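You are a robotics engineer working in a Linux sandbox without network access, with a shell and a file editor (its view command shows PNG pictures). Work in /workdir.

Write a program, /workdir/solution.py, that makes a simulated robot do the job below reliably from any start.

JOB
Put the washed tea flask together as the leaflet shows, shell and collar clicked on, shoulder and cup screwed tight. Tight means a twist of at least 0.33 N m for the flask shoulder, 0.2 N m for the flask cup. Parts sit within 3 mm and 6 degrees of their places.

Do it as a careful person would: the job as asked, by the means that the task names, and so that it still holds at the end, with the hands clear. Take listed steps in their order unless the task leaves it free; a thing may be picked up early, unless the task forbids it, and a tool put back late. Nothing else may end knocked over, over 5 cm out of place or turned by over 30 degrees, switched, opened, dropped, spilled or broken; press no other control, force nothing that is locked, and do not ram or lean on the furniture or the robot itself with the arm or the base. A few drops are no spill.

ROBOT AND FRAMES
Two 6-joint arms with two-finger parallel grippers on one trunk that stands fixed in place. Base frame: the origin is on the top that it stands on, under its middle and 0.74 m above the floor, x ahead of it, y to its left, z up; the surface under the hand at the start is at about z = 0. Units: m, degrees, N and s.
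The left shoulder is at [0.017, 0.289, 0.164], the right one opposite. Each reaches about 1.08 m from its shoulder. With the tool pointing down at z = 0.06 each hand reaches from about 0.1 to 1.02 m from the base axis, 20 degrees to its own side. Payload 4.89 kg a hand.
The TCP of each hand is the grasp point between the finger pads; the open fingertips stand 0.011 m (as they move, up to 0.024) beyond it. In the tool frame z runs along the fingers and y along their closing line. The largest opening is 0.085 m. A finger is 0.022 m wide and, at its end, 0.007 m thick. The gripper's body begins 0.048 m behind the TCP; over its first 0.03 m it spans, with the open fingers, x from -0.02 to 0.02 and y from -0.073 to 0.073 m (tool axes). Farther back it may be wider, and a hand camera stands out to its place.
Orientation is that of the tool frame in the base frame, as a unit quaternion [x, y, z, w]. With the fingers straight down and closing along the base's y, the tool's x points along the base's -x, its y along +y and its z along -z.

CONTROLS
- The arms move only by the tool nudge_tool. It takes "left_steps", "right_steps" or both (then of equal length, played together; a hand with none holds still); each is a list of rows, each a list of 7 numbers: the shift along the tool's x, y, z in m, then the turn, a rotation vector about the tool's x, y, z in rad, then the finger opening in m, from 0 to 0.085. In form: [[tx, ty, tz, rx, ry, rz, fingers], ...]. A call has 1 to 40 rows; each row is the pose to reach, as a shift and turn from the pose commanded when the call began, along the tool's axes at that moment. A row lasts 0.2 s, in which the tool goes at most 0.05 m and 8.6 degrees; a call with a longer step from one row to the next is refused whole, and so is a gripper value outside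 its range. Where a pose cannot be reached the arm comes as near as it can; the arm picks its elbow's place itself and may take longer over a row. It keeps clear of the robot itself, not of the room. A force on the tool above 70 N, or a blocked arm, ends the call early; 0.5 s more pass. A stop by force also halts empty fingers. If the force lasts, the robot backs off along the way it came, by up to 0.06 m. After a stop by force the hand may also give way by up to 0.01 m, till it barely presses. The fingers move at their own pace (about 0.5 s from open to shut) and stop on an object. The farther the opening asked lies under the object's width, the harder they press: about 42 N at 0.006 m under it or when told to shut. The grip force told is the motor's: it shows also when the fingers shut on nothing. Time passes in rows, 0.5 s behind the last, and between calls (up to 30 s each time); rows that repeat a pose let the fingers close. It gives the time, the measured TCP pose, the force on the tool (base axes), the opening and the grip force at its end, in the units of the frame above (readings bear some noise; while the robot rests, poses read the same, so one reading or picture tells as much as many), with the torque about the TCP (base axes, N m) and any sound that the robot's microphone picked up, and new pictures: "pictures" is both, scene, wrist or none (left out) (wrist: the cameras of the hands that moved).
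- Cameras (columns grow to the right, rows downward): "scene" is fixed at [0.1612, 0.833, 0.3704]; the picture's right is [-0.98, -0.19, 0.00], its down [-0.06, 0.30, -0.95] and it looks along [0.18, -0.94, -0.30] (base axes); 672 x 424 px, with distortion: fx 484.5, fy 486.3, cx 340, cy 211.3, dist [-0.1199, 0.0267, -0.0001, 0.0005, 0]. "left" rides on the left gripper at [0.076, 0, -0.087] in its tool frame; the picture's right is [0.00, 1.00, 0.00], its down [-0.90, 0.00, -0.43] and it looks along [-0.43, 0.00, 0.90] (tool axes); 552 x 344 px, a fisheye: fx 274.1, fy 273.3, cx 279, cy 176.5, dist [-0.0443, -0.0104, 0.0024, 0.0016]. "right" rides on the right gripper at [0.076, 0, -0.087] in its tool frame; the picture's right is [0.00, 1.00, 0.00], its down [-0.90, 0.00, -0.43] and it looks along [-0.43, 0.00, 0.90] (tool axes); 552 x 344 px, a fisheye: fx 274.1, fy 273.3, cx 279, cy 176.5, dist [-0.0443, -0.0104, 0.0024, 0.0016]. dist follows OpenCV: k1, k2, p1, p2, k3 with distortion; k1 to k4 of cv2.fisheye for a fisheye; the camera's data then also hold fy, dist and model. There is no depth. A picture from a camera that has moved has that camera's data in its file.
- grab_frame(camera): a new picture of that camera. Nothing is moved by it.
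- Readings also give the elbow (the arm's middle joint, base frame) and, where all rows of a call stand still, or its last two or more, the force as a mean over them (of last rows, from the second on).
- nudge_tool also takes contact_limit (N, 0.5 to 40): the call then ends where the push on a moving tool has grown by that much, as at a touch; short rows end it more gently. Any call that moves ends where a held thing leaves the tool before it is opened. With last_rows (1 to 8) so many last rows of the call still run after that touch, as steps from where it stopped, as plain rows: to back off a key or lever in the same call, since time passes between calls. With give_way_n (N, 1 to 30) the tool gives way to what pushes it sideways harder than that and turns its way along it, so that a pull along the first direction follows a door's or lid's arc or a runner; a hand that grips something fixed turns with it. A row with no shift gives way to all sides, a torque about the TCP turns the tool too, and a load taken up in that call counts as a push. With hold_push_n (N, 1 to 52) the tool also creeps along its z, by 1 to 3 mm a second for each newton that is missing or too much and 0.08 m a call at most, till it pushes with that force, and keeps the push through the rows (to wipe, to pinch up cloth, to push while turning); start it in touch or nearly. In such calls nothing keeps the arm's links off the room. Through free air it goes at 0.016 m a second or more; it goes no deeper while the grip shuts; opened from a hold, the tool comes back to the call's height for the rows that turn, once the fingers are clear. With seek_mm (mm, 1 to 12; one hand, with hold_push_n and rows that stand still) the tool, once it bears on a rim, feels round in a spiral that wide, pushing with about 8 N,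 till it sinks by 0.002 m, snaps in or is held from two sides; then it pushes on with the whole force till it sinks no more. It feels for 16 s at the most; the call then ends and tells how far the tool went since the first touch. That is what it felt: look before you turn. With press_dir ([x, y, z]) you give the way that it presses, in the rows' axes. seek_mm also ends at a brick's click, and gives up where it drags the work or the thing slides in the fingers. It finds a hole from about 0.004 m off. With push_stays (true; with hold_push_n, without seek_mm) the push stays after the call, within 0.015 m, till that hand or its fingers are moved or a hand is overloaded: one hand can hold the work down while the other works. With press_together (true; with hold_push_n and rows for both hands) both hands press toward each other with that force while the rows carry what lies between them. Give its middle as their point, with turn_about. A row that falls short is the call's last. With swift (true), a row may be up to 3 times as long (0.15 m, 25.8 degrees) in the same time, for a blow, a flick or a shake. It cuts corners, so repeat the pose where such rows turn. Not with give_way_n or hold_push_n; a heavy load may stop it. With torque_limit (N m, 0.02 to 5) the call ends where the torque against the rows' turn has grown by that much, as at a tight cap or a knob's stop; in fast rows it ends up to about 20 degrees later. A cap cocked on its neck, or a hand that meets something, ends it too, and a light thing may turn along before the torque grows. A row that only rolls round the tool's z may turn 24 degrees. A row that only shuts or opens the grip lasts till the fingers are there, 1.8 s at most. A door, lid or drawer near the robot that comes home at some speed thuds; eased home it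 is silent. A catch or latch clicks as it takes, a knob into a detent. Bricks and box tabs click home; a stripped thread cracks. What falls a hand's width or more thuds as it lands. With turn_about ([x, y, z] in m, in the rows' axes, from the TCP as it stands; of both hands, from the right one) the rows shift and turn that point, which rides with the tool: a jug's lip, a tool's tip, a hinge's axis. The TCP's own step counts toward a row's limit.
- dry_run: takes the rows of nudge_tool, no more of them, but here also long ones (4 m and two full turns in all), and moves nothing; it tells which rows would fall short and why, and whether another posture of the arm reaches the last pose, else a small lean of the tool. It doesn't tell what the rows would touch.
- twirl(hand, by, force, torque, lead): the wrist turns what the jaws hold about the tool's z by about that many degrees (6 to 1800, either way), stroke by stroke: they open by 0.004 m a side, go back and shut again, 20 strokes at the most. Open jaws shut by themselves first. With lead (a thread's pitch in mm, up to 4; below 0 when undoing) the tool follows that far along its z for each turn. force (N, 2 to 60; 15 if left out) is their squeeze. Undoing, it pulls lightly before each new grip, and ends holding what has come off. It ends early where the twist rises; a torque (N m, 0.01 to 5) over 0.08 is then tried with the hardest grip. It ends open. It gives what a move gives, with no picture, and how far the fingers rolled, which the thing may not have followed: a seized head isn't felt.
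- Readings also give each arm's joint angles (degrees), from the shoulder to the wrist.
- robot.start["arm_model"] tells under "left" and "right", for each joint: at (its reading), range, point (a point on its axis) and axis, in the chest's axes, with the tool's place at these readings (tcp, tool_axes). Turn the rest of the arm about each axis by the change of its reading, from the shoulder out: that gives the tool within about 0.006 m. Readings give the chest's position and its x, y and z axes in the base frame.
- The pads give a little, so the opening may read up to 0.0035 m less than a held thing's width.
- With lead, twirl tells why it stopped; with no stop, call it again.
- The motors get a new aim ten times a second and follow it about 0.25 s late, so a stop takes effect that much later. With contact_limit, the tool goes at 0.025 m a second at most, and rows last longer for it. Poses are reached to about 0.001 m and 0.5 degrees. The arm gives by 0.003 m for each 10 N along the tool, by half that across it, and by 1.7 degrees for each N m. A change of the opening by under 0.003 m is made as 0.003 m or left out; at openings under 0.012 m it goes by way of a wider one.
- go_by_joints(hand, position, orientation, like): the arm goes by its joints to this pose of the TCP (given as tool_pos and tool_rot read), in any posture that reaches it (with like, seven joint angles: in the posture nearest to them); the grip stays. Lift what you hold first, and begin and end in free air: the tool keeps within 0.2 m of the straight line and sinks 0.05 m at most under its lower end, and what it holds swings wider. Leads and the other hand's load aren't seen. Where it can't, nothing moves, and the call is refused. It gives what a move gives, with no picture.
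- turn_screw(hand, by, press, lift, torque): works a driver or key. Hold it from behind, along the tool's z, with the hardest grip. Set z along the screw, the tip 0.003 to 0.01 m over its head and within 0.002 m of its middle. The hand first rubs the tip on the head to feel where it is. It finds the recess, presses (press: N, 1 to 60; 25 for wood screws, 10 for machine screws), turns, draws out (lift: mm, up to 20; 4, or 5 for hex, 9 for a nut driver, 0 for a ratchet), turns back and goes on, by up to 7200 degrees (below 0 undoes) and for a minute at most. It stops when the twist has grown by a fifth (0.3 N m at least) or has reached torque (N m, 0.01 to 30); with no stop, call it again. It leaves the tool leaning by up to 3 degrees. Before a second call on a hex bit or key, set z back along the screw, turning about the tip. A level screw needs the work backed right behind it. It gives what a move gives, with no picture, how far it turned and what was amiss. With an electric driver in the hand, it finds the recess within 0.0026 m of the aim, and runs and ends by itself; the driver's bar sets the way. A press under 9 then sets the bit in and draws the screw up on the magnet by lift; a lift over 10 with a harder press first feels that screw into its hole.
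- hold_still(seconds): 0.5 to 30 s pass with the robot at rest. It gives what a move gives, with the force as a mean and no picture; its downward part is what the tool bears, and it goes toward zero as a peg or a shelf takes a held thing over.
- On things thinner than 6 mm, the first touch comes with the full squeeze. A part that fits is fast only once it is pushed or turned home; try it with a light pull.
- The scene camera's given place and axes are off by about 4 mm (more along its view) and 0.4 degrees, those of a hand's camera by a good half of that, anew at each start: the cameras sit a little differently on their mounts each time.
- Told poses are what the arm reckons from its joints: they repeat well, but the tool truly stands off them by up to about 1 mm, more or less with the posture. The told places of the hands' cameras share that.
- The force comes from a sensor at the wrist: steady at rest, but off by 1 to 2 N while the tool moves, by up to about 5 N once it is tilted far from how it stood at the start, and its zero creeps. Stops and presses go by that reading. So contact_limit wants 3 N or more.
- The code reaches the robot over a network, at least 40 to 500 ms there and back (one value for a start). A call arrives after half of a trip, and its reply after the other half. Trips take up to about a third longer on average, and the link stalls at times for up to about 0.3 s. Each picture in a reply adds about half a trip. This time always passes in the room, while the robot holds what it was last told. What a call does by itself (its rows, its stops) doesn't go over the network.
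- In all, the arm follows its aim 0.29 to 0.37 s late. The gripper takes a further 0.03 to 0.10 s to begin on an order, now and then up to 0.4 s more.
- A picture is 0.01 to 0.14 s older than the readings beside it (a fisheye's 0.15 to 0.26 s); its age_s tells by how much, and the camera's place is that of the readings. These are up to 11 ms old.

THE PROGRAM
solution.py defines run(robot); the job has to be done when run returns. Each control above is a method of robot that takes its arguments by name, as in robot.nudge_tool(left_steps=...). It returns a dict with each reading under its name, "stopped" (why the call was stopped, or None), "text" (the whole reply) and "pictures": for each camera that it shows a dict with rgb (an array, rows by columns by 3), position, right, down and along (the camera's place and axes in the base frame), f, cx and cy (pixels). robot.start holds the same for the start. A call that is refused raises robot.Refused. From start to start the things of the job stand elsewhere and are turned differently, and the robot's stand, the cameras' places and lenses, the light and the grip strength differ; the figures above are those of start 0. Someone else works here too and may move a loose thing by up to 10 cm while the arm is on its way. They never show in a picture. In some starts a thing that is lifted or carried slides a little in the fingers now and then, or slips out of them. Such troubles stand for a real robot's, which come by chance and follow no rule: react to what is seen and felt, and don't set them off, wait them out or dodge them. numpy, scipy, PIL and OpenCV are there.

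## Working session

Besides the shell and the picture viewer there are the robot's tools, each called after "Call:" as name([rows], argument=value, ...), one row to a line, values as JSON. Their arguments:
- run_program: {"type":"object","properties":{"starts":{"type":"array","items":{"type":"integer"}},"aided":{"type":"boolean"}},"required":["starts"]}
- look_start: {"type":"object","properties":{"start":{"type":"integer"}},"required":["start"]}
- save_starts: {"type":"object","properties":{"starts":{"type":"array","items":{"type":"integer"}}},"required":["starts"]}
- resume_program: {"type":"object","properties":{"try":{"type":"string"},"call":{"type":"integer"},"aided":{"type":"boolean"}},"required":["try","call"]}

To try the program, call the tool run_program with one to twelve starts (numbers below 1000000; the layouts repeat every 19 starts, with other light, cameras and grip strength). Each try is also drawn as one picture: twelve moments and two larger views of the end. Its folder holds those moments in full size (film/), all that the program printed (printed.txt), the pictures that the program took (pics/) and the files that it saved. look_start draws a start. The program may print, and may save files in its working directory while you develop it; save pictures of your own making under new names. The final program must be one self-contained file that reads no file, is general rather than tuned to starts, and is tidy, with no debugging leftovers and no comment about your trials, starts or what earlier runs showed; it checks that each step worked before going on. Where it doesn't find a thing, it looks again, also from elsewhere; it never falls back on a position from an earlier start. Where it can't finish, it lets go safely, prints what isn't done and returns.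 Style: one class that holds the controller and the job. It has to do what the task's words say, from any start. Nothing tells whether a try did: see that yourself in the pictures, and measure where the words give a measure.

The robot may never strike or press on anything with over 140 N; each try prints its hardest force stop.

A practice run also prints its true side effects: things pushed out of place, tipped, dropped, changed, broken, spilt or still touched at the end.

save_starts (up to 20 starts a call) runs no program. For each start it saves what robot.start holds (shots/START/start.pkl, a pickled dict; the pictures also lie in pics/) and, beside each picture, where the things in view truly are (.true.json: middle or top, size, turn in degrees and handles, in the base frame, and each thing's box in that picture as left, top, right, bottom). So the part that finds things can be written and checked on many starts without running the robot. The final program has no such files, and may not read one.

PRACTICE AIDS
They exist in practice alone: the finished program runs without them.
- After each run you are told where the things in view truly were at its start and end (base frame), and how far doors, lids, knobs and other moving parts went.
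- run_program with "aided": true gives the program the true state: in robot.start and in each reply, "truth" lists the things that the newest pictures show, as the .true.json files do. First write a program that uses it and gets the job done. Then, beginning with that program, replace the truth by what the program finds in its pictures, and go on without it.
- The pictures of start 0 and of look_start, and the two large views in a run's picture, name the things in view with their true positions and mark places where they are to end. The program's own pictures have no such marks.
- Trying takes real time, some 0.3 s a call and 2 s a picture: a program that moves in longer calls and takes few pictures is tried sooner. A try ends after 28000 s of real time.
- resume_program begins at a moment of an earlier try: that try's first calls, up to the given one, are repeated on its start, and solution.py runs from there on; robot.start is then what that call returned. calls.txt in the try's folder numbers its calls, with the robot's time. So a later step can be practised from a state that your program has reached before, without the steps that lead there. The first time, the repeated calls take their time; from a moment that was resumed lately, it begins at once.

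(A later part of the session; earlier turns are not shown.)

```bash
cd /workdir && sed -n 660,960p src/main.py
```

```text
        tangents = self.project(picture, points + 1e-4 * self.circle(angles + np.pi / 2) @ axes.T) - pixels
        normals = tangents[..., ::-1] * [1, -1] / np.linalg.norm(tangents, axis=-1, keepdims=True)
        steps = np.arange(-reach - 1, reach + 1.01, 0.25)
        profiles = self.sample(picture, pixels[..., None, :] + steps[:, None] * normals[..., None, :]).mean(2)
        slopes = np.linalg.norm(profiles[..., 4:, :] - profiles[..., :-4, :], axis=-1)
        steps = steps[3:-3]
        before, at, after = slopes[..., :-2], slopes[..., 1:-1], slopes[..., 2:]
        merit = at * (at >= before) * (at >= after) * np.exp(-(steps / reach) ** 2)
        best = merit.argmax(-1)[..., None]
        before, at, after, merit = (np.take_along_axis(v, best, -1)[..., 0] for v in (before, at, after, merit))
        offsets = steps[best[..., 0]] + 0.125 * (before - after) / np.minimum(before - 2 * at + after, -1e-6)
        contrast = at ** 2 / (profiles.mean((-1, -2)) + 20)
        weights = (merit > 0) * contrast / (contrast + 0.36)
        eye = (picture["position"] - place) @ axes
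        seen = self.in_view(picture, points, pixels).all(2) & self.exposed(rims, own[:, :, 2], eye)
        return points[:, :, 2][seen], normals[:, :, 2][seen], offsets[seen], weights[seen]

    def fit(self, pictures, rims, place, spread, reaches, axes=np.eye(3), learn=False):
        """Moves the rims of a part onto the edges in the pictures, all of one camera.

        The spread tells how far its place (3) and tilt (3) may be off. Returns the place, the axes
        and the share of the rims that the pictures bear out. The camera's mount is refined along.
        """
        hand = pictures[0]["hand"]
        mount = self.mounts[hand]
        prior = np.diag(np.r_[np.zeros(6), 1 / np.maximum(spread, 1e-6) ** 2])
        prior[:6, :6] = np.linalg.inv(self.doubts[hand])
        change, centre, turned = np.zeros(12), place, axes
        for reach in reaches:
            slopes, offsets, weights = [], [], []
            for picture in pictures:
                points, normals, offset, weight = self.edges(picture, rims, centre, turned, reach)
                eye, view = self.camera(picture)
                rays = (points - eye) @ view
                moved = self.lens(picture, rays[:, None] + 1e-5 * np.eye(3)) - self.lens(picture, rays)[:, None]
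                slope = (moved * normals[:, None]).sum(2) / 1e-5
                slopes.append(np.c_[-slope, np.cross(slope, rays), slope @ view.T, np.cross(points - centre, slope @ view.T)])
                offsets.append(offset)
                weights.append(weight)
            slopes, offsets, weights = map(np.concatenate, (slopes, offsets, weights))
            step = np.zeros(12)
            for scale in (reach, reach / 2, reach / 4, reach / 4):
                trust = weights ** 2 / (1 + ((offsets - slopes @ step) / scale) ** 2)
                known = prior + slopes.T * trust @ slopes
                step = np.linalg.solve(known, slopes.T * trust @ offsets - prior @ change)
            change += step
            centre, turned = place + change[6:9], Rotation.from_rotvec(change[9:]).as_matrix() @ axes
            self.mounts[hand] = mount + change[:6]
        support = (weights * (np.abs(offsets - slopes @ step) < 0.5)).sum() / (len(weights) + 4)
        if learn and support > 0.5:
            self.doubts[hand] = np.linalg.inv(known)[:6, :6] + np.diag([0.0001] * 3 + [0.0003] * 3) ** 2
        else:
            self.mounts[hand] = mount
        return centre, turned, support

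    @staticmethod
    def directions(image):
        """The directions of the edges in an image as doubled angles, shorter where an edge is faint."""
        down, right = np.gradient(np.sqrt(image + 10), axis=(0, 1))
        field = ((right + 1j * down) ** 2).sum(2)
        return field / (np.abs(field) + 0.09)

    def top_view(self, picture):
        """The edges in the picture that the camera would take if it looked straight down."""
        if "top" not in picture:
            grid = np.arange(-260, 261) / 260
            rays = np.stack([*np.meshgrid(grid, grid), -np.ones((521, 521))], -1)
            pixels = self.lens(picture, rays @ picture["axes"])
            seen = self.in_view(picture, picture["position"] + rays, pixels) & (np.linalg.norm(rays, axis=2) < 1.45)
            field = self.directions(self.sample(picture, pixels)) * seen
            picture["top"] = [layer.astype(np.float32) for layer in (field.real, field.imag, seen)]
        return picture["top"]

    def ring_votes(self, pictures, rims, corner, size):
        """For each cell of a millimetre grid on the counter, how well the pictures show such rims there."""
        rims = rims[rims[:, 1] > 0.005]
        votes, looks = 0, 0.5 * len(rims)
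        for picture in pictures:
            eye, axes = self.camera(picture)
            slack = 1 + 2 * int(np.sqrt(np.trace(self.doubts[picture["hand"]][:2, :2])) / 0.0012)
            for radius, height in rims:
                drop = eye[2] - corner[2] - height
                wide = 260 * abs(radius) / drop
                grid = np.arange(-int(wide) - 3, int(wide) + 4)
                spokes = grid + 1j * grid[:, None]
                ring = np.exp(-(np.abs(spokes) - wide) ** 2 / 0.72)
                ring = ring / ring.sum() * np.exp(2j * np.angle(spokes))
                cosine, sine, seen = (cv2.filter2D(layer, -1, kernel, borderType=cv2.BORDER_CONSTANT) for layer, kernel
                                      in zip(self.top_view(picture), (ring.real, ring.imag, np.abs(ring))))
                plane = np.c_[[MM, 0, 0], [0, MM, 0], corner + height * UP - eye]
                warp = np.array([[260, 0, -260], [0, 260, -260], [0, 0, -1]]) @ picture["axes"] @ axes.T @ plane
                vote, seen = (cv2.warpPerspective(layer, warp, size, flags=cv2.INTER_LINEAR | cv2.WARP_INVERSE_MAP)
                              for layer in (cv2.dilate(cosine + sine, np.ones((slack, slack))), seen))
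                votes, looks = votes + vote, looks + seen
        return votes / looks

    # ---- looking

    def view_pose(self, hand, name, yaw):
        """A pose from which the hand's camera looks nearly straight down on a part."""
        rims = self.rims(name)
        radius = np.abs(rims[:, 0]).max()
        top = self.places[name] + rims[:, 1].max() * UP
        rotation = self.downward(yaw)
        position = top + (0.04 + radius) * UP
        for _ in range(2):
            ahead = CAMERA[0] - max(radius + 0.01 - 0.15 * (position[2] - CAMERA[2] - top[2]), 0)
            position[:2] = (top - rotation.apply([ahead, 0, 0]))[:2]
            position[2] = max(position[2], self.floor(hand, position, rotation))
        return position, rotation

    def views(self, hand, name):
        """Two poses to see a part from, as near to opposite as the arm can reach."""
        place = self.places[name]
        heading = self.heading(hand, place)
        outward = np.degrees(np.arctan2(*(place[:2] - ARM_AXES[hand])[::-1]))
        first = 1 if self.yaw(hand, *self.pose(hand)) > heading else -1
        for side in (first, -first):
            for yaw, rise in ((heading + side * 90, 0), (outward + side * 55, 0.03), (outward + side * 25, 0.1)):
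                position, rotation = self.view_pose(hand, name, yaw)
                if self.reaches(hand, position + rise * UP, rotation):
                    yield position + rise * UP, rotation
                    break

    def look(self, hand):
        self.state = self.robot.hold_still(seconds=0.5)
        picture = dict(self.robot.grab_frame(camera=hand)["pictures"][hand])
        axes = np.stack([picture["right"], picture["down"], picture["along"]], 1)
        position, rotation = self.pose(hand)
        picture.update(hand=hand, tool=(position, rotation), opening=self.state[hand + "_grip_width"],
                       position=position + rotation.apply(CAMERA), axes=Rotation.from_matrix(axes).as_matrix(),
                       image=cv2.GaussianBlur(picture["rgb"].astype(np.float32), (0, 0), 0.6), load=None)
        if self.holds(hand):
            picture["load"] = self.held_place(hand), PARTS[self.held["name"]]
        return picture

    def looks(self, name):
        return STAGES[self.built[-1]] if name == "foot" else LOOKS[name]

    def rims(self, name):
        return MM * np.array(self.looks(name)["rims"])

    def coloured(self, pictures, name, place):
        """Whether a thing at that place has the right kind of colour: warm or neutral."""
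        radius, height = self.looks(name)["face"]
        points = place + MM * (radius * self.circle(np.arange(24) * np.pi / 12) + height * UP)
        colours = []
        for picture in pictures:
            pixels = self.project(picture, points)
            colours += list(self.sample(picture, pixels)[self.in_view(picture, points, pixels)] + 3)
        return bool(colours) and (np.median([r / b for r, _, b in colours]) > 1.45) == self.looks(name)["warm"]

    def find(self, pictures, name):
        """Searches the pictures for a thing, away from the things already known. Returns whether it is there."""
        rims = self.rims(name)
        corner = np.array([0.1, -0.6, 0.0 if name == "foot" else TRAY])
        votes = self.ring_votes(pictures, rims, corner, (540, 1200))
        for x, y, radius, _ in self.bodies([name]):
            cell = np.int32(([x, y] - corner[:2]) / MM)
            cv2.circle(votes, cell, int(radius / MM + PARTS[name]["radius"] - 12), 0, -1)
        for _ in range(8):
            _, score, _, cell = cv2.minMaxLoc(votes)
            cv2.circle(votes, cell, 15, 0, -1)
            place = corner + MM * np.array([*cell, 0])
            top = place + rims[:, 1].max() * UP
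            steep = [p for p in pictures if np.linalg.norm((top - p["position"])[:2]) < 0.8 * (p["position"] - top)[2]]
            self.note(f"candidate {name} {place} {score:.2f} views {len(steep)}")
            if not steep or not self.coloured(steep, name, place):
                continue
            fits = []
            for hand in PARKING:
                own = [p for p in steep if p["hand"] == hand]
                if own:
                    fits.append((len(own), *self.fit(own, rims, place, [0.01, 0.01, 0.003, 0, 0, 0], (4, 3, 2, 1.5, 1.5), learn=True)))
            _, place, _, support = max(fits, key=lambda f: f[0])
            self.note(f"   fitted {place} {support:.2f}")
            if support > 0.3:
                self.places[name] = np.array([*place[:2], corner[2]])
                return True
        return False

    def find_handle(self, pictures):
        """The direction from the shell in which the pictures show a dark bar."""
        angles = np.radians(np.arange(0, 360, 4))
        along, across = self.circle(angles)[:, None, None], self.circle(angles + np.pi / 2)[:, None, None]
        course = MM * np.array([(56, 95), (62, 95), (68, 95), (74, 94), (80, 88), (83, 75), (83, 60)])
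        points = (self.places["shell"] + course[:, None, :1] * along + course[:, None, 1:] * UP
                  + MM * np.array([-10, -3, 0, 3, 10])[:, None] * across)
        darkness, looks = 0, 10
        for picture in pictures:
            pixels = self.project(picture, points)
            seen = self.in_view(picture, points, pixels).all(2)
            light = np.log(self.sample(picture, pixels).max(3) + 10)
            dip = np.minimum(light[..., 0], light[..., 4]) - light[..., 1:4].mean(2)
            darkness, looks = darkness + (np.clip(dip, -0.2, 0.5) * seen).sum(1), looks + seen.sum(1)
        return np.degrees(angles[np.argmax(darkness / looks)])

    def survey_poses(self, hand, rise):
        side = 1 if hand == "left" else -1
        for x, y, yaw in ((0.45, 0.36, 0), (0.45, 0.18, 0), (0.45, 0.0, 0), (0.30, 0.02, -90), (0.28, 0.18, 0), (0.30, 0.34, 90)):
            rotation = self.downward(side * yaw, 12)
            yield np.array([x, side * y, 0.43 + rise]) - rotation.apply(CAMERA), rotation

    def survey(self, names):
        """Looks over the counter with the empty hands till the things named are found."""
        hands = [hand for hand in PARKING if not self.holds(hand)]
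        for hand in PARKING:
            self.park(hand)
        for rise in (0.0, 0.05, 0.025):
            pictures = []
            for hand in hands:
                for pose in self.survey_poses(hand, rise):
                    self.travel(hand, *pose)
                    pictures.append(self.look(hand))
                self.park(hand)
            for name in names:
                self.places.pop(name, None)
            for name in names:
                if self.find(pictures, name) and name == "shell":
                    self.handle = self.find_handle(pictures)
            names = [name for name in names if name not in self.places]
            if not names:
                return
        raise RuntimeError(f"the {names[0]} is nowhere to be seen")

    def measure(self, pictures, name, level):
        """The place near its known one at which the pictures show a thing best, and how well."""
        rims = self.rims(name)
        corner = np.array([*(self.places[name][:2] - 0.02), level])
        cell = cv2.minMaxLoc(self.ring_votes(pictures, rims, corner, (41, 41)))[3]
        place, _, support = self.fit(pictures, rims, corner + MM * np.array([*cell, 0]), LEVEL, (3, 2, 1.5, 1.5))
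        return support, place

    def offset(self, picture, name):
        """How far from its known place one picture shows a thing; infinite if it doesn't show it."""
        place, _, support = self.fit([picture], self.rims(name), self.places[name], LEVEL, (3, 2, 1.5))
        self.note(f"offset {name} {np.round((place - self.places[name]) / MM, 1)} support {support:.2f}")
        return np.linalg.norm(place - self.places[name]) if support > 0.27 else np.inf

    def locate(self, hand, name, levels=(TRAY, 0.0)):
        """Measures the place of a thing from two sides, and searches for it if it has gone."""
        for _ in range(4):
            pictures = []
            for pose in self.views(hand, name):
                self.travel(hand, *pose)
                pictures.append(self.look(hand))
            if not pictures:
                break
            fits = [self.measure(pictures, name, level) for level in ((0.0,) if name == "foot" else levels)]
            support, place = max(fits, key=lambda fit: fit[0] + 0.05 * (fit[1][2] > TRAY / 2))
            self.note(f"located {name} support {[round(float(f[0]), 2) for f in fits]} by {np.round((place - self.places[name]) / MM, 1)}")
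            if support > 0.33 and self.coloured(pictures, name, place):
                self.places[name] = self.fit(pictures, self.rims(name), place, LEVEL, (2, 1.5, 1.5), learn=True)[0]
                if all(self.offset(picture, name) < 0.0015 for picture in pictures):
                    return
            self.survey([name])
        raise RuntimeError(f"the {name} cannot be made out")

    def see_grip(self, hand, by_wall):
        """Notes how the part looks in the fingers. One gripped by its wall may have swung aside."""
        held = self.held
        held["picture"] = dict(self.look(hand), load=None)
        if by_wall:
            position, rotation = self.pose(hand)
            place, _, support = self.fit([held["picture"]], self.rims(held["name"]), self.held_place(hand),
                                         [0.001, 0.001, 0, 0, 0, 0], (4, 3, 2))
            self.note(f"in hand flat {held['name']} {np.round(rotation.inv().apply(place - self.held_place(hand)) / MM, 1)} support {support:.2f}")
            held["bottom"] = rotation.inv().apply(place - position)
        held["gripped"] = held["bottom"]

    def see_slide(self, picture):
        """Allows for how far the held part has slid, by matching its edges with those it showed when gripped."""
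        first = self.held["picture"]
        position, rotation = first["tool"]
        place = position + rotation.apply(self.held["gripped"])
        rims = self.rims(self.held["name"])
        spokes = self.circle(np.arange(72) * np.pi / 36)
        own = np.abs(rims[:, :1, None]) * spokes + rims[:, 1:, None] * UP
        bands = own[:, :, None] + spokes[:, None] * np.linspace(-0.002, 0.002, 9)[:, None]
        points = place + bands[self.exposed(rims, own, first["position"] - place)].reshape(-1, 3)
        points = points[self.in_view(first, points, self.project(first, points))]

        def edges_at(field, spots):
            columns, rows = np.int32(self.project(first, spots) + 0.5).T
            return field[rows.clip(0, field.shape[0] - 1), columns.clip(0, field.shape[1] - 1)].T

        before, now = edges_at(self.directions(first["image"]), points), self.directions(picture["image"])
        ahead = np.cross(rotation.apply([0, 1, 0]), -UP)
        slides = np.array([(x, z) for x in np.arange(-15, 16) * 0.0004 for z in np.arange(-6, 36) * 0.0004])
        likeness = (edges_at(now, points + (slides @ [ahead, -UP])[:, None]) @ before.conj()).real
        merit = likeness / np.sum(np.abs(before) ** 2) - np.abs(slides) @ [20, 4]
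        best = slides[merit.argmax()]
        self.note(f"slide {self.held['name']} {np.round(best / MM, 1)} merit {merit.max():.2f} from {merit[15 * 42 + 6]:.2f}")
        self.held["bottom"] = self.held["gripped"] + rotation.inv().apply(best @ [ahead, -UP])


def run(robot):
    FlaskJob(robot).run()
```

Call:
resume_program(try="033_start124", call=81, aided=true)

```text
start 124: the program ran to its end; ended at 169 s after 11 calls; force stops 0; side effects: none; picture: runs/034_start124/film.png
truly, at the start (base frame, m): flask foot middle [0.318, 0.003, 0.01], turned -79.0 degrees; liner pad middle [0.224, 0.175, 0.014], turned 175.0 degrees; flask liner middle [0.415, 0.144, 0.097], turned -125.0 degrees; neck seal middle [0.329, 0.246, 0.01], turned -52.0 degrees; tea strainer middle [0.369, 0.399, 0.035], turned -132.0 degrees; flask cork middle [0.253, 0.391, 0.02], turned 98.0 degrees; flask shell middle [0.385, -0.183, 0.072], turned 156.0 degrees; flask shoulder middle [0.221, -0.159, 0.039], turned -91.0 degrees; pouring collar middle [0.203, -0.274, 0.012], turned -91.0 degrees; flask cup middle [0.296, -0.354, 0.039], turned -179.0 degrees; tea flask leaflet middle [0.641, 0.003, 0.133], turned -88.0 degrees; grey draining tray middle [0.35, 0.265, 0.007], turned -90.0 degrees; grey draining tray middle [0.304, -0.246, 0.006], turned -91.0 degrees
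truly, at the end (base frame, m): flask foot middle [0.318, 0.003, 0.01], turned -79.0 degrees; liner pad middle [0.318, 0.002, 0.02], turned 169.0 degrees; flask liner middle [0.415, 0.144, 0.097], turned -124.0 degrees; neck seal middle [0.329, 0.246, 0.01], turned -52.0 degrees; tea strainer middle [0.369, 0.399, 0.035], turned -132.0 degrees; flask cork middle [0.253, 0.391, 0.02], turned 98.0 degrees; flask shell middle [0.385, -0.183, 0.072], turned 156.0 degrees; flask shoulder middle [0.221, -0.159, 0.039], turned -91.0 degrees; pouring collar middle [0.203, -0.274, 0.012], turned -91.0 degrees; flask cup middle [0.296, -0.354, 0.039], turned -179.0 degrees; grey draining tray middle [0.304, -0.246, 0.006], turned -91.0 degrees; grey draining tray middle [0.35, 0.265, 0.007], turned -90.0 degrees; tea flask leaflet middle [0.641, 0.003, 0.133], turned -88.0 degrees
start tcp [0.3186, 0.0029, 0.0436] w 0.0499 7.7 F [-0.4, -0.3, 0.7] ([0.318, 0.003, 0.01], 0) ([0.319, 0.001, 0.026], 1)
0.0485 tcp [0.3186, 0.0029, 0.0436] w 0.0499 7.6 F [-0.5, -0.2, 0.8] ([0.318, 0.003, 0.01], 0) ([0.319, 0.001, 0.026], 1)
0.076 tcp [0.3186, 0.0029, 0.0436] w 0.0768 0.0 F [-0.5, -0.5, 0.9] ([0.318, 0.003, 0.01], 0) ([0.318, 0.002, 0.02], 0)
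up tcp [0.3184, 0.003, 0.072] w 0.0768 0.0 F [-0.8, 0.3, -0.5] ([0.318, 0.003, 0.01], 0) ([0.318, 0.002, 0.02], 0)
```

```bash
cd /workdir && grep -n -A40 '===== pad' runs/033_start124/log.txt | cut -c1-220 | head -70; sed -n 70,95p runs/033_start124/calls.txt | cut -c1-260
```

```text
34:[77.3] ===== pad call 42
35-[104.3] shot 13 locate_foot
36-[112.7] shot 14 locate_foot
37-[112.7] located foot support [0.78] by [-0.1 -0.2  0. ]
38-[112.7] offset foot [-0.   0.1  0. ] support 0.82
39-[112.7] offset foot [-0.  -0.1  0. ] support 0.70
40-[112.7] locate error left foot [0.3 0.2 0. ] mount [ 0.9  1.8  1.3 -3.5 -1.2 -1. ]
41-[118.0] shot 15 locate_pad
42-[124.9] shot 16 locate_pad
43-[124.9] located pad support [0.87, 0.36] by [-0.1 -0.2 -0. ]
44-[124.9] offset pad [ 0. -0. -0.] support 0.87
45-[124.9] offset pad [-0.   0.1 -0. ] support 0.84
46-[124.9] locate error left pad [-0.2  0.2 -0. ] mount [ 0.9  1.7  1.2 -3.7 -1.1 -1. ]
47-[135.1] shot 17 pick_pad
48-[135.1] offset pad [0.3 0.  0. ] support 0.88
49-[141.8] shot 18 see_grip_pad
50-[141.8] held pad true-believed [-0.  -2.4 -0. ] tilt 0 w 0.0505 gf 8.1
51-[149.1] shot 19 line_up_pad
52-[149.1] offset foot [ 0.1 -0.1  0. ] support 0.90
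53-[152.9] shot 20 line_up_pad
54-[152.9] slide pad [0. 0.] merit 0.87 from 0.87
55-[152.9] held pad true-believed [-0.7 -2.4 -0. ] tilt 0 w 0.0499 gf 7.8
56-[152.9] offset foot [-1.1  0.  -0. ] support 0.49
57-[158.6] pad stops 1.6 mm over its rest, off [0.4 0. ]
58-[172.9] pad pressed with 1.2 N, -4.8 mm over its seat, clicked False
59-[174.6] TROUBLE the pad is not on its seat
60-[192.3] pad pressed with 0.7 N, -5.5 mm over its seat, clicked False
61-[193.9] TROUBLE the pad is not on its seat
62-[211.5] pad pressed with 0.1 N, -5.4 mm over its seat, clicked False
63-[213.2] TROUBLE the pad is not on its seat
70 141.8 s hold_still
71 142.0 s grab_frame
72 143.8 s nudge_tool
73 147.9 s nudge_tool
74 149.1 s hold_still
75 149.3 s grab_frame
76 151.7 s nudge_tool
77 152.9 s hold_still
78 153.1 s grab_frame
79 155.0 s nudge_tool
80 156.3 s nudge_tool
81 158.6 s nudge_tool
82 159.9 s nudge_tool
83 161.4 s nudge_tool
84 163.1 s nudge_tool
85 164.5 s nudge_tool
86 165.8 s nudge_tool
87 167.1 s nudge_tool
88 168.4 s nudge_tool
89 169.7 s nudge_tool
90 172.9 s nudge_tool
91 174.6 s nudge_tool
92 179.9 s nudge_tool
93 181.2 s nudge_tool
94 185.1 s nudge_tool
95 186.4 s nudge_tool
```

```bash
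cd /workdir && for d in runs/02[5-9]* runs/03[0-3]*; do grep -h -E 'pad (stops|pressed)' $d/log.txt 2>/dev/null | cut -c1-90 | tr '\n' '|'; echo " $d"; done | head -50; cat dev/show.py; ls start0 start0/pics
```

```text
[146.9] pad stops 5.4 mm over its rest|[152.9] pad stops 6.1 mm over its rest|[159.0] pad stops 5.5 mm over its rest|[165.0] pad stops 6.0 mm over its rest|[171.2] pad stops 5.6 mm over its rest|[177.2] pad stops 7.0 mm over its rest|[183.2] pad stops 7.0 mm over its rest|[189.2] pad stops 7.0 mm over its rest|[195.4] pad stops 5.9 mm over its rest|[201.4] pad stops 6.9 mm over its rest|[207.4] pad stops 7.1 mm over its rest|[213.6] pad stops 5.2 mm over its rest|[219.4] pad stops 7.1 mm over its rest|[225.2] pad stops 8.1 mm over its rest|[231.2] pad stops 8.0 mm over its rest| runs/025_start112
[145.1] pad stops 5.8 mm over its rest|[151.2] pad stops 6.0 mm over its rest|[157.2] pad stops 5.9 mm over its rest|[163.3] pad stops 5.9 mm over its rest|[169.2] pad stops 6.3 mm over its rest|[175.1] pad stops 7.6 mm over its rest|[181.1] pad stops 7.3 mm over its rest|[187.2] pad stops 7.2 mm over its rest|[193.3] pad stops 6.6 mm over its rest|[199.2] pad stops 8.5 mm over its rest|[205.0] pad stops 9.0 mm over its rest|[210.9] pad stops 9.3 mm over its rest|[216.9] pad stops 8.8 mm over its rest|[223.0] pad stops 8.1 mm over its rest|[229.1] pad stops 7.9 mm over its rest| runs/025_start113
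[143.7] pad stops 1.9 mm over its rest|[155.5] pad pressed with 2.2 N, -0.7 mm over its seat, clicked False| runs/026_start112
[144.1] pad stops 2.8 mm over its rest|[156.0] pad pressed with 1.3 N, -1.1 mm over its seat, clicked False| runs/026_start113
[148.5] pad stops 1.6 mm over its rest, off [-0.2  0.1] F [-0.2  0.4  0.1] T [-0.09 -0.04 |[160.2] pad pressed with -0.1 N, -1.3 mm over its seat, clicked False| runs/027_start114
[178.4] pad stops 2.6 mm over its rest, off [-0.1 -0.2] F [ 0.  -0.1  1.1] T [ 0.09 -0.07 |[193.2] pad pressed with 2.1 N, -1.0 mm over its seat, clicked False| runs/027_start115
[160.1] pad stops 2.3 mm over its rest, off [ 0.2 -0.1] F [0.1 0.4 0.7] T [0.03 0.02 0.02]|[173.0] pad pressed with 1.0 N, -1.1 mm over its seat, clicked False| runs/027_start116
[159.8] pad stops 2.1 mm over its rest, off [-0.2 -0.2] F [0.  0.5 0.3] T [-0.01 -0.06  0.|[172.8] pad pressed with 1.5 N, -0.5 mm over its seat, clicked False| runs/027_start117
[144.6] pad stops 1.0 mm over its rest, off [-0.1  0. ] F [ 1.2  0.2 -1. ] T [-0.1   0.08 |[156.2] pad pressed with 0.7 N, -0.8 mm over its seat, clicked False| runs/027_start118
[143.2] pad stops 2.1 mm over its rest, off [-0.3 -0.1] F [0.7 0.5 0.3] T [-0.01  0.02  0.|[154.6] pad pressed with 1.0 N, -0.1 mm over its seat, clicked False| runs/027_start119
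[144.4] pad stops 1.7 mm over its rest, off [0.1 0.1]|[155.8] pad pressed with 0.8 N, -0.6 mm over its seat, clicked False| runs/028_start120
[154.7] pad stops 1.1 mm over its rest, off [ 0.6 -0.2]|[167.1] pad pressed with 0.7 N, -1.4 mm over its seat, clicked False| runs/028_start121
[154.4] pad stops 1.6 mm over its rest, off [-0.3 -0.5]|[166.4] pad pressed with 0.0 N, -0.6 mm over its seat, clicked False| runs/028_start122
[153.3] pad stops 1.7 mm over its rest, off [0.4 0.1]|[165.8] pad pressed with 0.5 N, -0.6 mm over its seat, clicked False| runs/028_start123
 runs/028_start124
[151.6] pad stops 1.4 mm over its rest, off [-0.1 -0.2]|[164.3] pad pressed with 0.6 N, -0.1 mm over its seat, clicked False| runs/028_start125
 runs/029_start122
 runs/030_start122
 runs/031_start122
 runs/032_start122
[145.3] pad stops 1.1 mm over its rest, off [ 0.4 -0.1]|[158.1] pad pressed with 2.1 N, -1.2 mm over its seat, clicked False| runs/033_start118
[151.6] pad stops 1.3 mm over its rest, off [ 0.4 -0.3]|[165.0] pad pressed with 0.5 N, -1.3 mm over its seat, clicked False| runs/033_start121
[153.3] pad stops 1.8 mm over its rest, off [-0.2 -0.4]|[167.0] pad pressed with 0.4 N, -0.4 mm over its seat, clicked False| runs/033_start123
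[158.6] pad stops 1.6 mm over its rest, off [0.4 0. ]|[172.9] pad pressed with 1.2 N, -4.8 mm over its seat, clicked False|[192.3] pad pressed with 0.7 N, -5.5 mm over its seat, clicked False|[211.5] pad pressed with 0.1 N, -5.4 mm over its seat, clicked False| runs/033_start124
import sys; sys.path.insert(0,'dev')
from eyes import *
# show.py zoom cols x0 y0 x1 y1 files...
z=float(sys.argv[1]); cols=int(sys.argv[2]); x0,y0,x1,y1=map(int,sys.argv[3:7])
ims=[]
for f in sys.argv[7:]:
    for p in loadpics(f):
        im=cv2.resize(p['rgb'][y0:y1,x0:x1,::-1],None,fx=z,fy=z,interpolation=cv2.INTER_CUBIC).copy()
        cv2.putText(im,p['file'].split('/')[1][4:]+' '+p['file'].split('shot_')[1][:-4],(3,14),0,0.5,(0,255,255))
        ims.append(im)
while len(ims)%cols: ims.append(ims[0]*0)
cv2.imwrite('view/m.png',np.vstack([np.hstack(ims[i:i+cols]) for i in range(0,len(ims),cols)]))
start0:
pics

start0/pics:
000_left.json
000_left.png
000_right.json
000_right.png
000_scene.json
000_scene.png
```

```bash
cd /workdir && for p in pad cup seal cork; do echo $p; for d in runs/02[6-8]* runs/033*; do grep -h -E "held $p true" $d/log.txt 2>/dev/null | head -1 | cut -d' ' -f5- | cut -c1-70; done; done
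```

```text
pad
[0.2 0.6 0. ] tilt 0 w 0.0508 gf 7.8
[-0.4  0.3  0. ] tilt 0 w 0.0508 gf 6.8
[-0.2 -0.5  0. ] tilt 0 w 0.0508 gf 7.6
[ 0.3 -2.2 -0. ] tilt 0 w 0.0508 gf 8.2
[-0.2 -1.6 -0. ] tilt 0 w 0.05 gf 10.0
[ 1.1 -0.3  0. ] tilt 0 w 0.0507 gf 8.4
[ 0.8 -0.1 -0. ] tilt 0 w 0.05 gf 5.8
[ 0.7  3.  -0. ] tilt 0 w 0.0513 gf 7.8
[0.4 0.  0. ] tilt 0 w 0.05 gf 5.3
[0.3 0.4 0. ] tilt 0 w 0.0499 gf 9.2
[ 0.8 -1.6 -0. ] tilt 0 w 0.0505 gf 8.2
[ 1.  -0.1  0. ] tilt 0 w 0.05 gf 6.6
[ 0.8 -1.8  0. ] tilt 0 w 0.0505 gf 7.2
[ 0.9 -1.8  0. ] tilt 0 w 0.05 gf 5.3
[0.3 0.8 0.1] tilt 0 w 0.0505 gf 7.8
[ 0.4  1.4 -0. ] tilt 0 w 0.0505 gf 7.7
[-0.  -2.4 -0. ] tilt 0 w 0.0505 gf 8.1
cup
[-0.5 -1.6  0. ] tilt 0 w 0.0605 gf 37.7
[0.2 0.9 0. ] tilt 0 w 0.0607 gf 37.5
[-1.1 -0.5 -0. ] tilt 0 w 0.0608 gf 36.3
[-0.4 -0.  -0. ] tilt 0 w 0.0604 gf 40.1
[-0.8 -1.4  0. ] tilt 0 w 0.0609 gf 31.2
[ 0.2 -0.9 -0. ] tilt 0 w 0.0604 gf 36.0
[-0.8  0.6 -0. ] tilt 0 w 0.0609 gf 42.3
[ 0.3 -0.8 -0. ] tilt 0 w 0.0607 gf 37.7
[ 0.2  0.2 -0.1] tilt 0 w 0.0609 gf 31.8
[-0.8 -0.4 -0.1] tilt 0 w 0.0605 gf 41.6
seal
[ 1.  1. -0.] tilt 2 w 0.0092 gf 33.2
[0.5 0.5 0. ] tilt 4 w 0.0092 gf 36.1
[0.4 0.3 0. ] tilt 1 w 0.0095 gf 38.0
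[-0.3  0.5 -0. ] tilt 2 w 0.0092 gf 42.4
[-0.5  0.3 -0. ] tilt 0 w 0.0092 gf 43.6
[ 2.5 -0.   1. ] tilt 5 w 0.0092 gf 38.4
[ 0.   0.5 -0. ] tilt 0 w 0.0091 gf 35.6
[0.2 0.8 0. ] tilt 3 w 0.0096 gf 39.9
[ 0.3 -0.  -0. ] tilt 0 w 0.0096 gf 32.2
[ 0.4 -0.2  0. ] tilt 2 w 0.0096 gf 35.8
[ 0.3 -0.3 -0. ] tilt 1 w 0.0093 gf 42.4
[ 0.6 -0.3  0. ] tilt 0 w 0.0092 gf 37.6
[ 1.7 -0.   0. ] tilt 4 w 0.0096 gf 32.3
[ 1.1  0.2 -0. ] tilt 3 w 0.0097 gf 42.4
cork
[ 0.   0.2 -0. ] tilt 0 w 0.032 gf 37.7
[ 0.2 -0.   0. ] tilt 0 w 0.0328 gf 37.6
[ 0.   0.3 -0. ] tilt 0 w 0.0327 gf 35.9
[0.2 0.5 0. ] tilt 0 w 0.0324 gf 39.5
[ 0.1  0.6 -0. ] tilt 0 w 0.0325 gf 31.9
[ 0.3 -0.4  0. ] tilt 0 w 0.0327 gf 35.4
[0.6 0.3 0. ] tilt 0 w 0.0328 gf 43.0
[ 0.1 -0.5 -0. ] tilt 0 w 0.0328 gf 38.0
[ 0.2 -0.2 -0. ] tilt 0 w 0.0325 gf 31.4
[ 0.1 -0.5 -0. ] tilt 0 w 0.0324 gf 42.0
```

```bash
cd /workdir && python dev/show.py 2.2 3 130 90 430 330 'runs/033_start124/shot_01[3478]*' 'runs/033_start124/shot_020*' && ls runs/033_start124 runs/033_start124/film | head -60
```

```text
runs/033_start124:
calls.txt
film
film.png
log.txt
pics
printed.txt
shot_001_survey_.pkl
shot_002_survey_.pkl
shot_003_survey_.pkl
shot_004_survey_.pkl
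shot_005_survey_.pkl
shot_006_survey_.pkl
shot_007_survey_.pkl
shot_008_survey_.pkl
shot_009_survey_.pkl
shot_010_survey_.pkl
shot_011_survey_.pkl
shot_012_survey_.pkl
shot_013_locate_foot.pkl
shot_014_locate_foot.pkl
shot_015_locate_pad.pkl
shot_016_locate_pad.pkl
shot_017_pick_pad.pkl
shot_018_see_grip_pad.pkl
shot_019_line_up_pad.pkl
shot_020_line_up_pad.pkl
solution.py
state_42.pkl

runs/033_start124/film:
00_0s.png
01_12s.png
02_32s.png
03_43s.png
04_61s.png
05_73s.png
06_111s.png
07_125s.png
08_148s.png
09_166s.png
10_199s.png
11_219s.png
```

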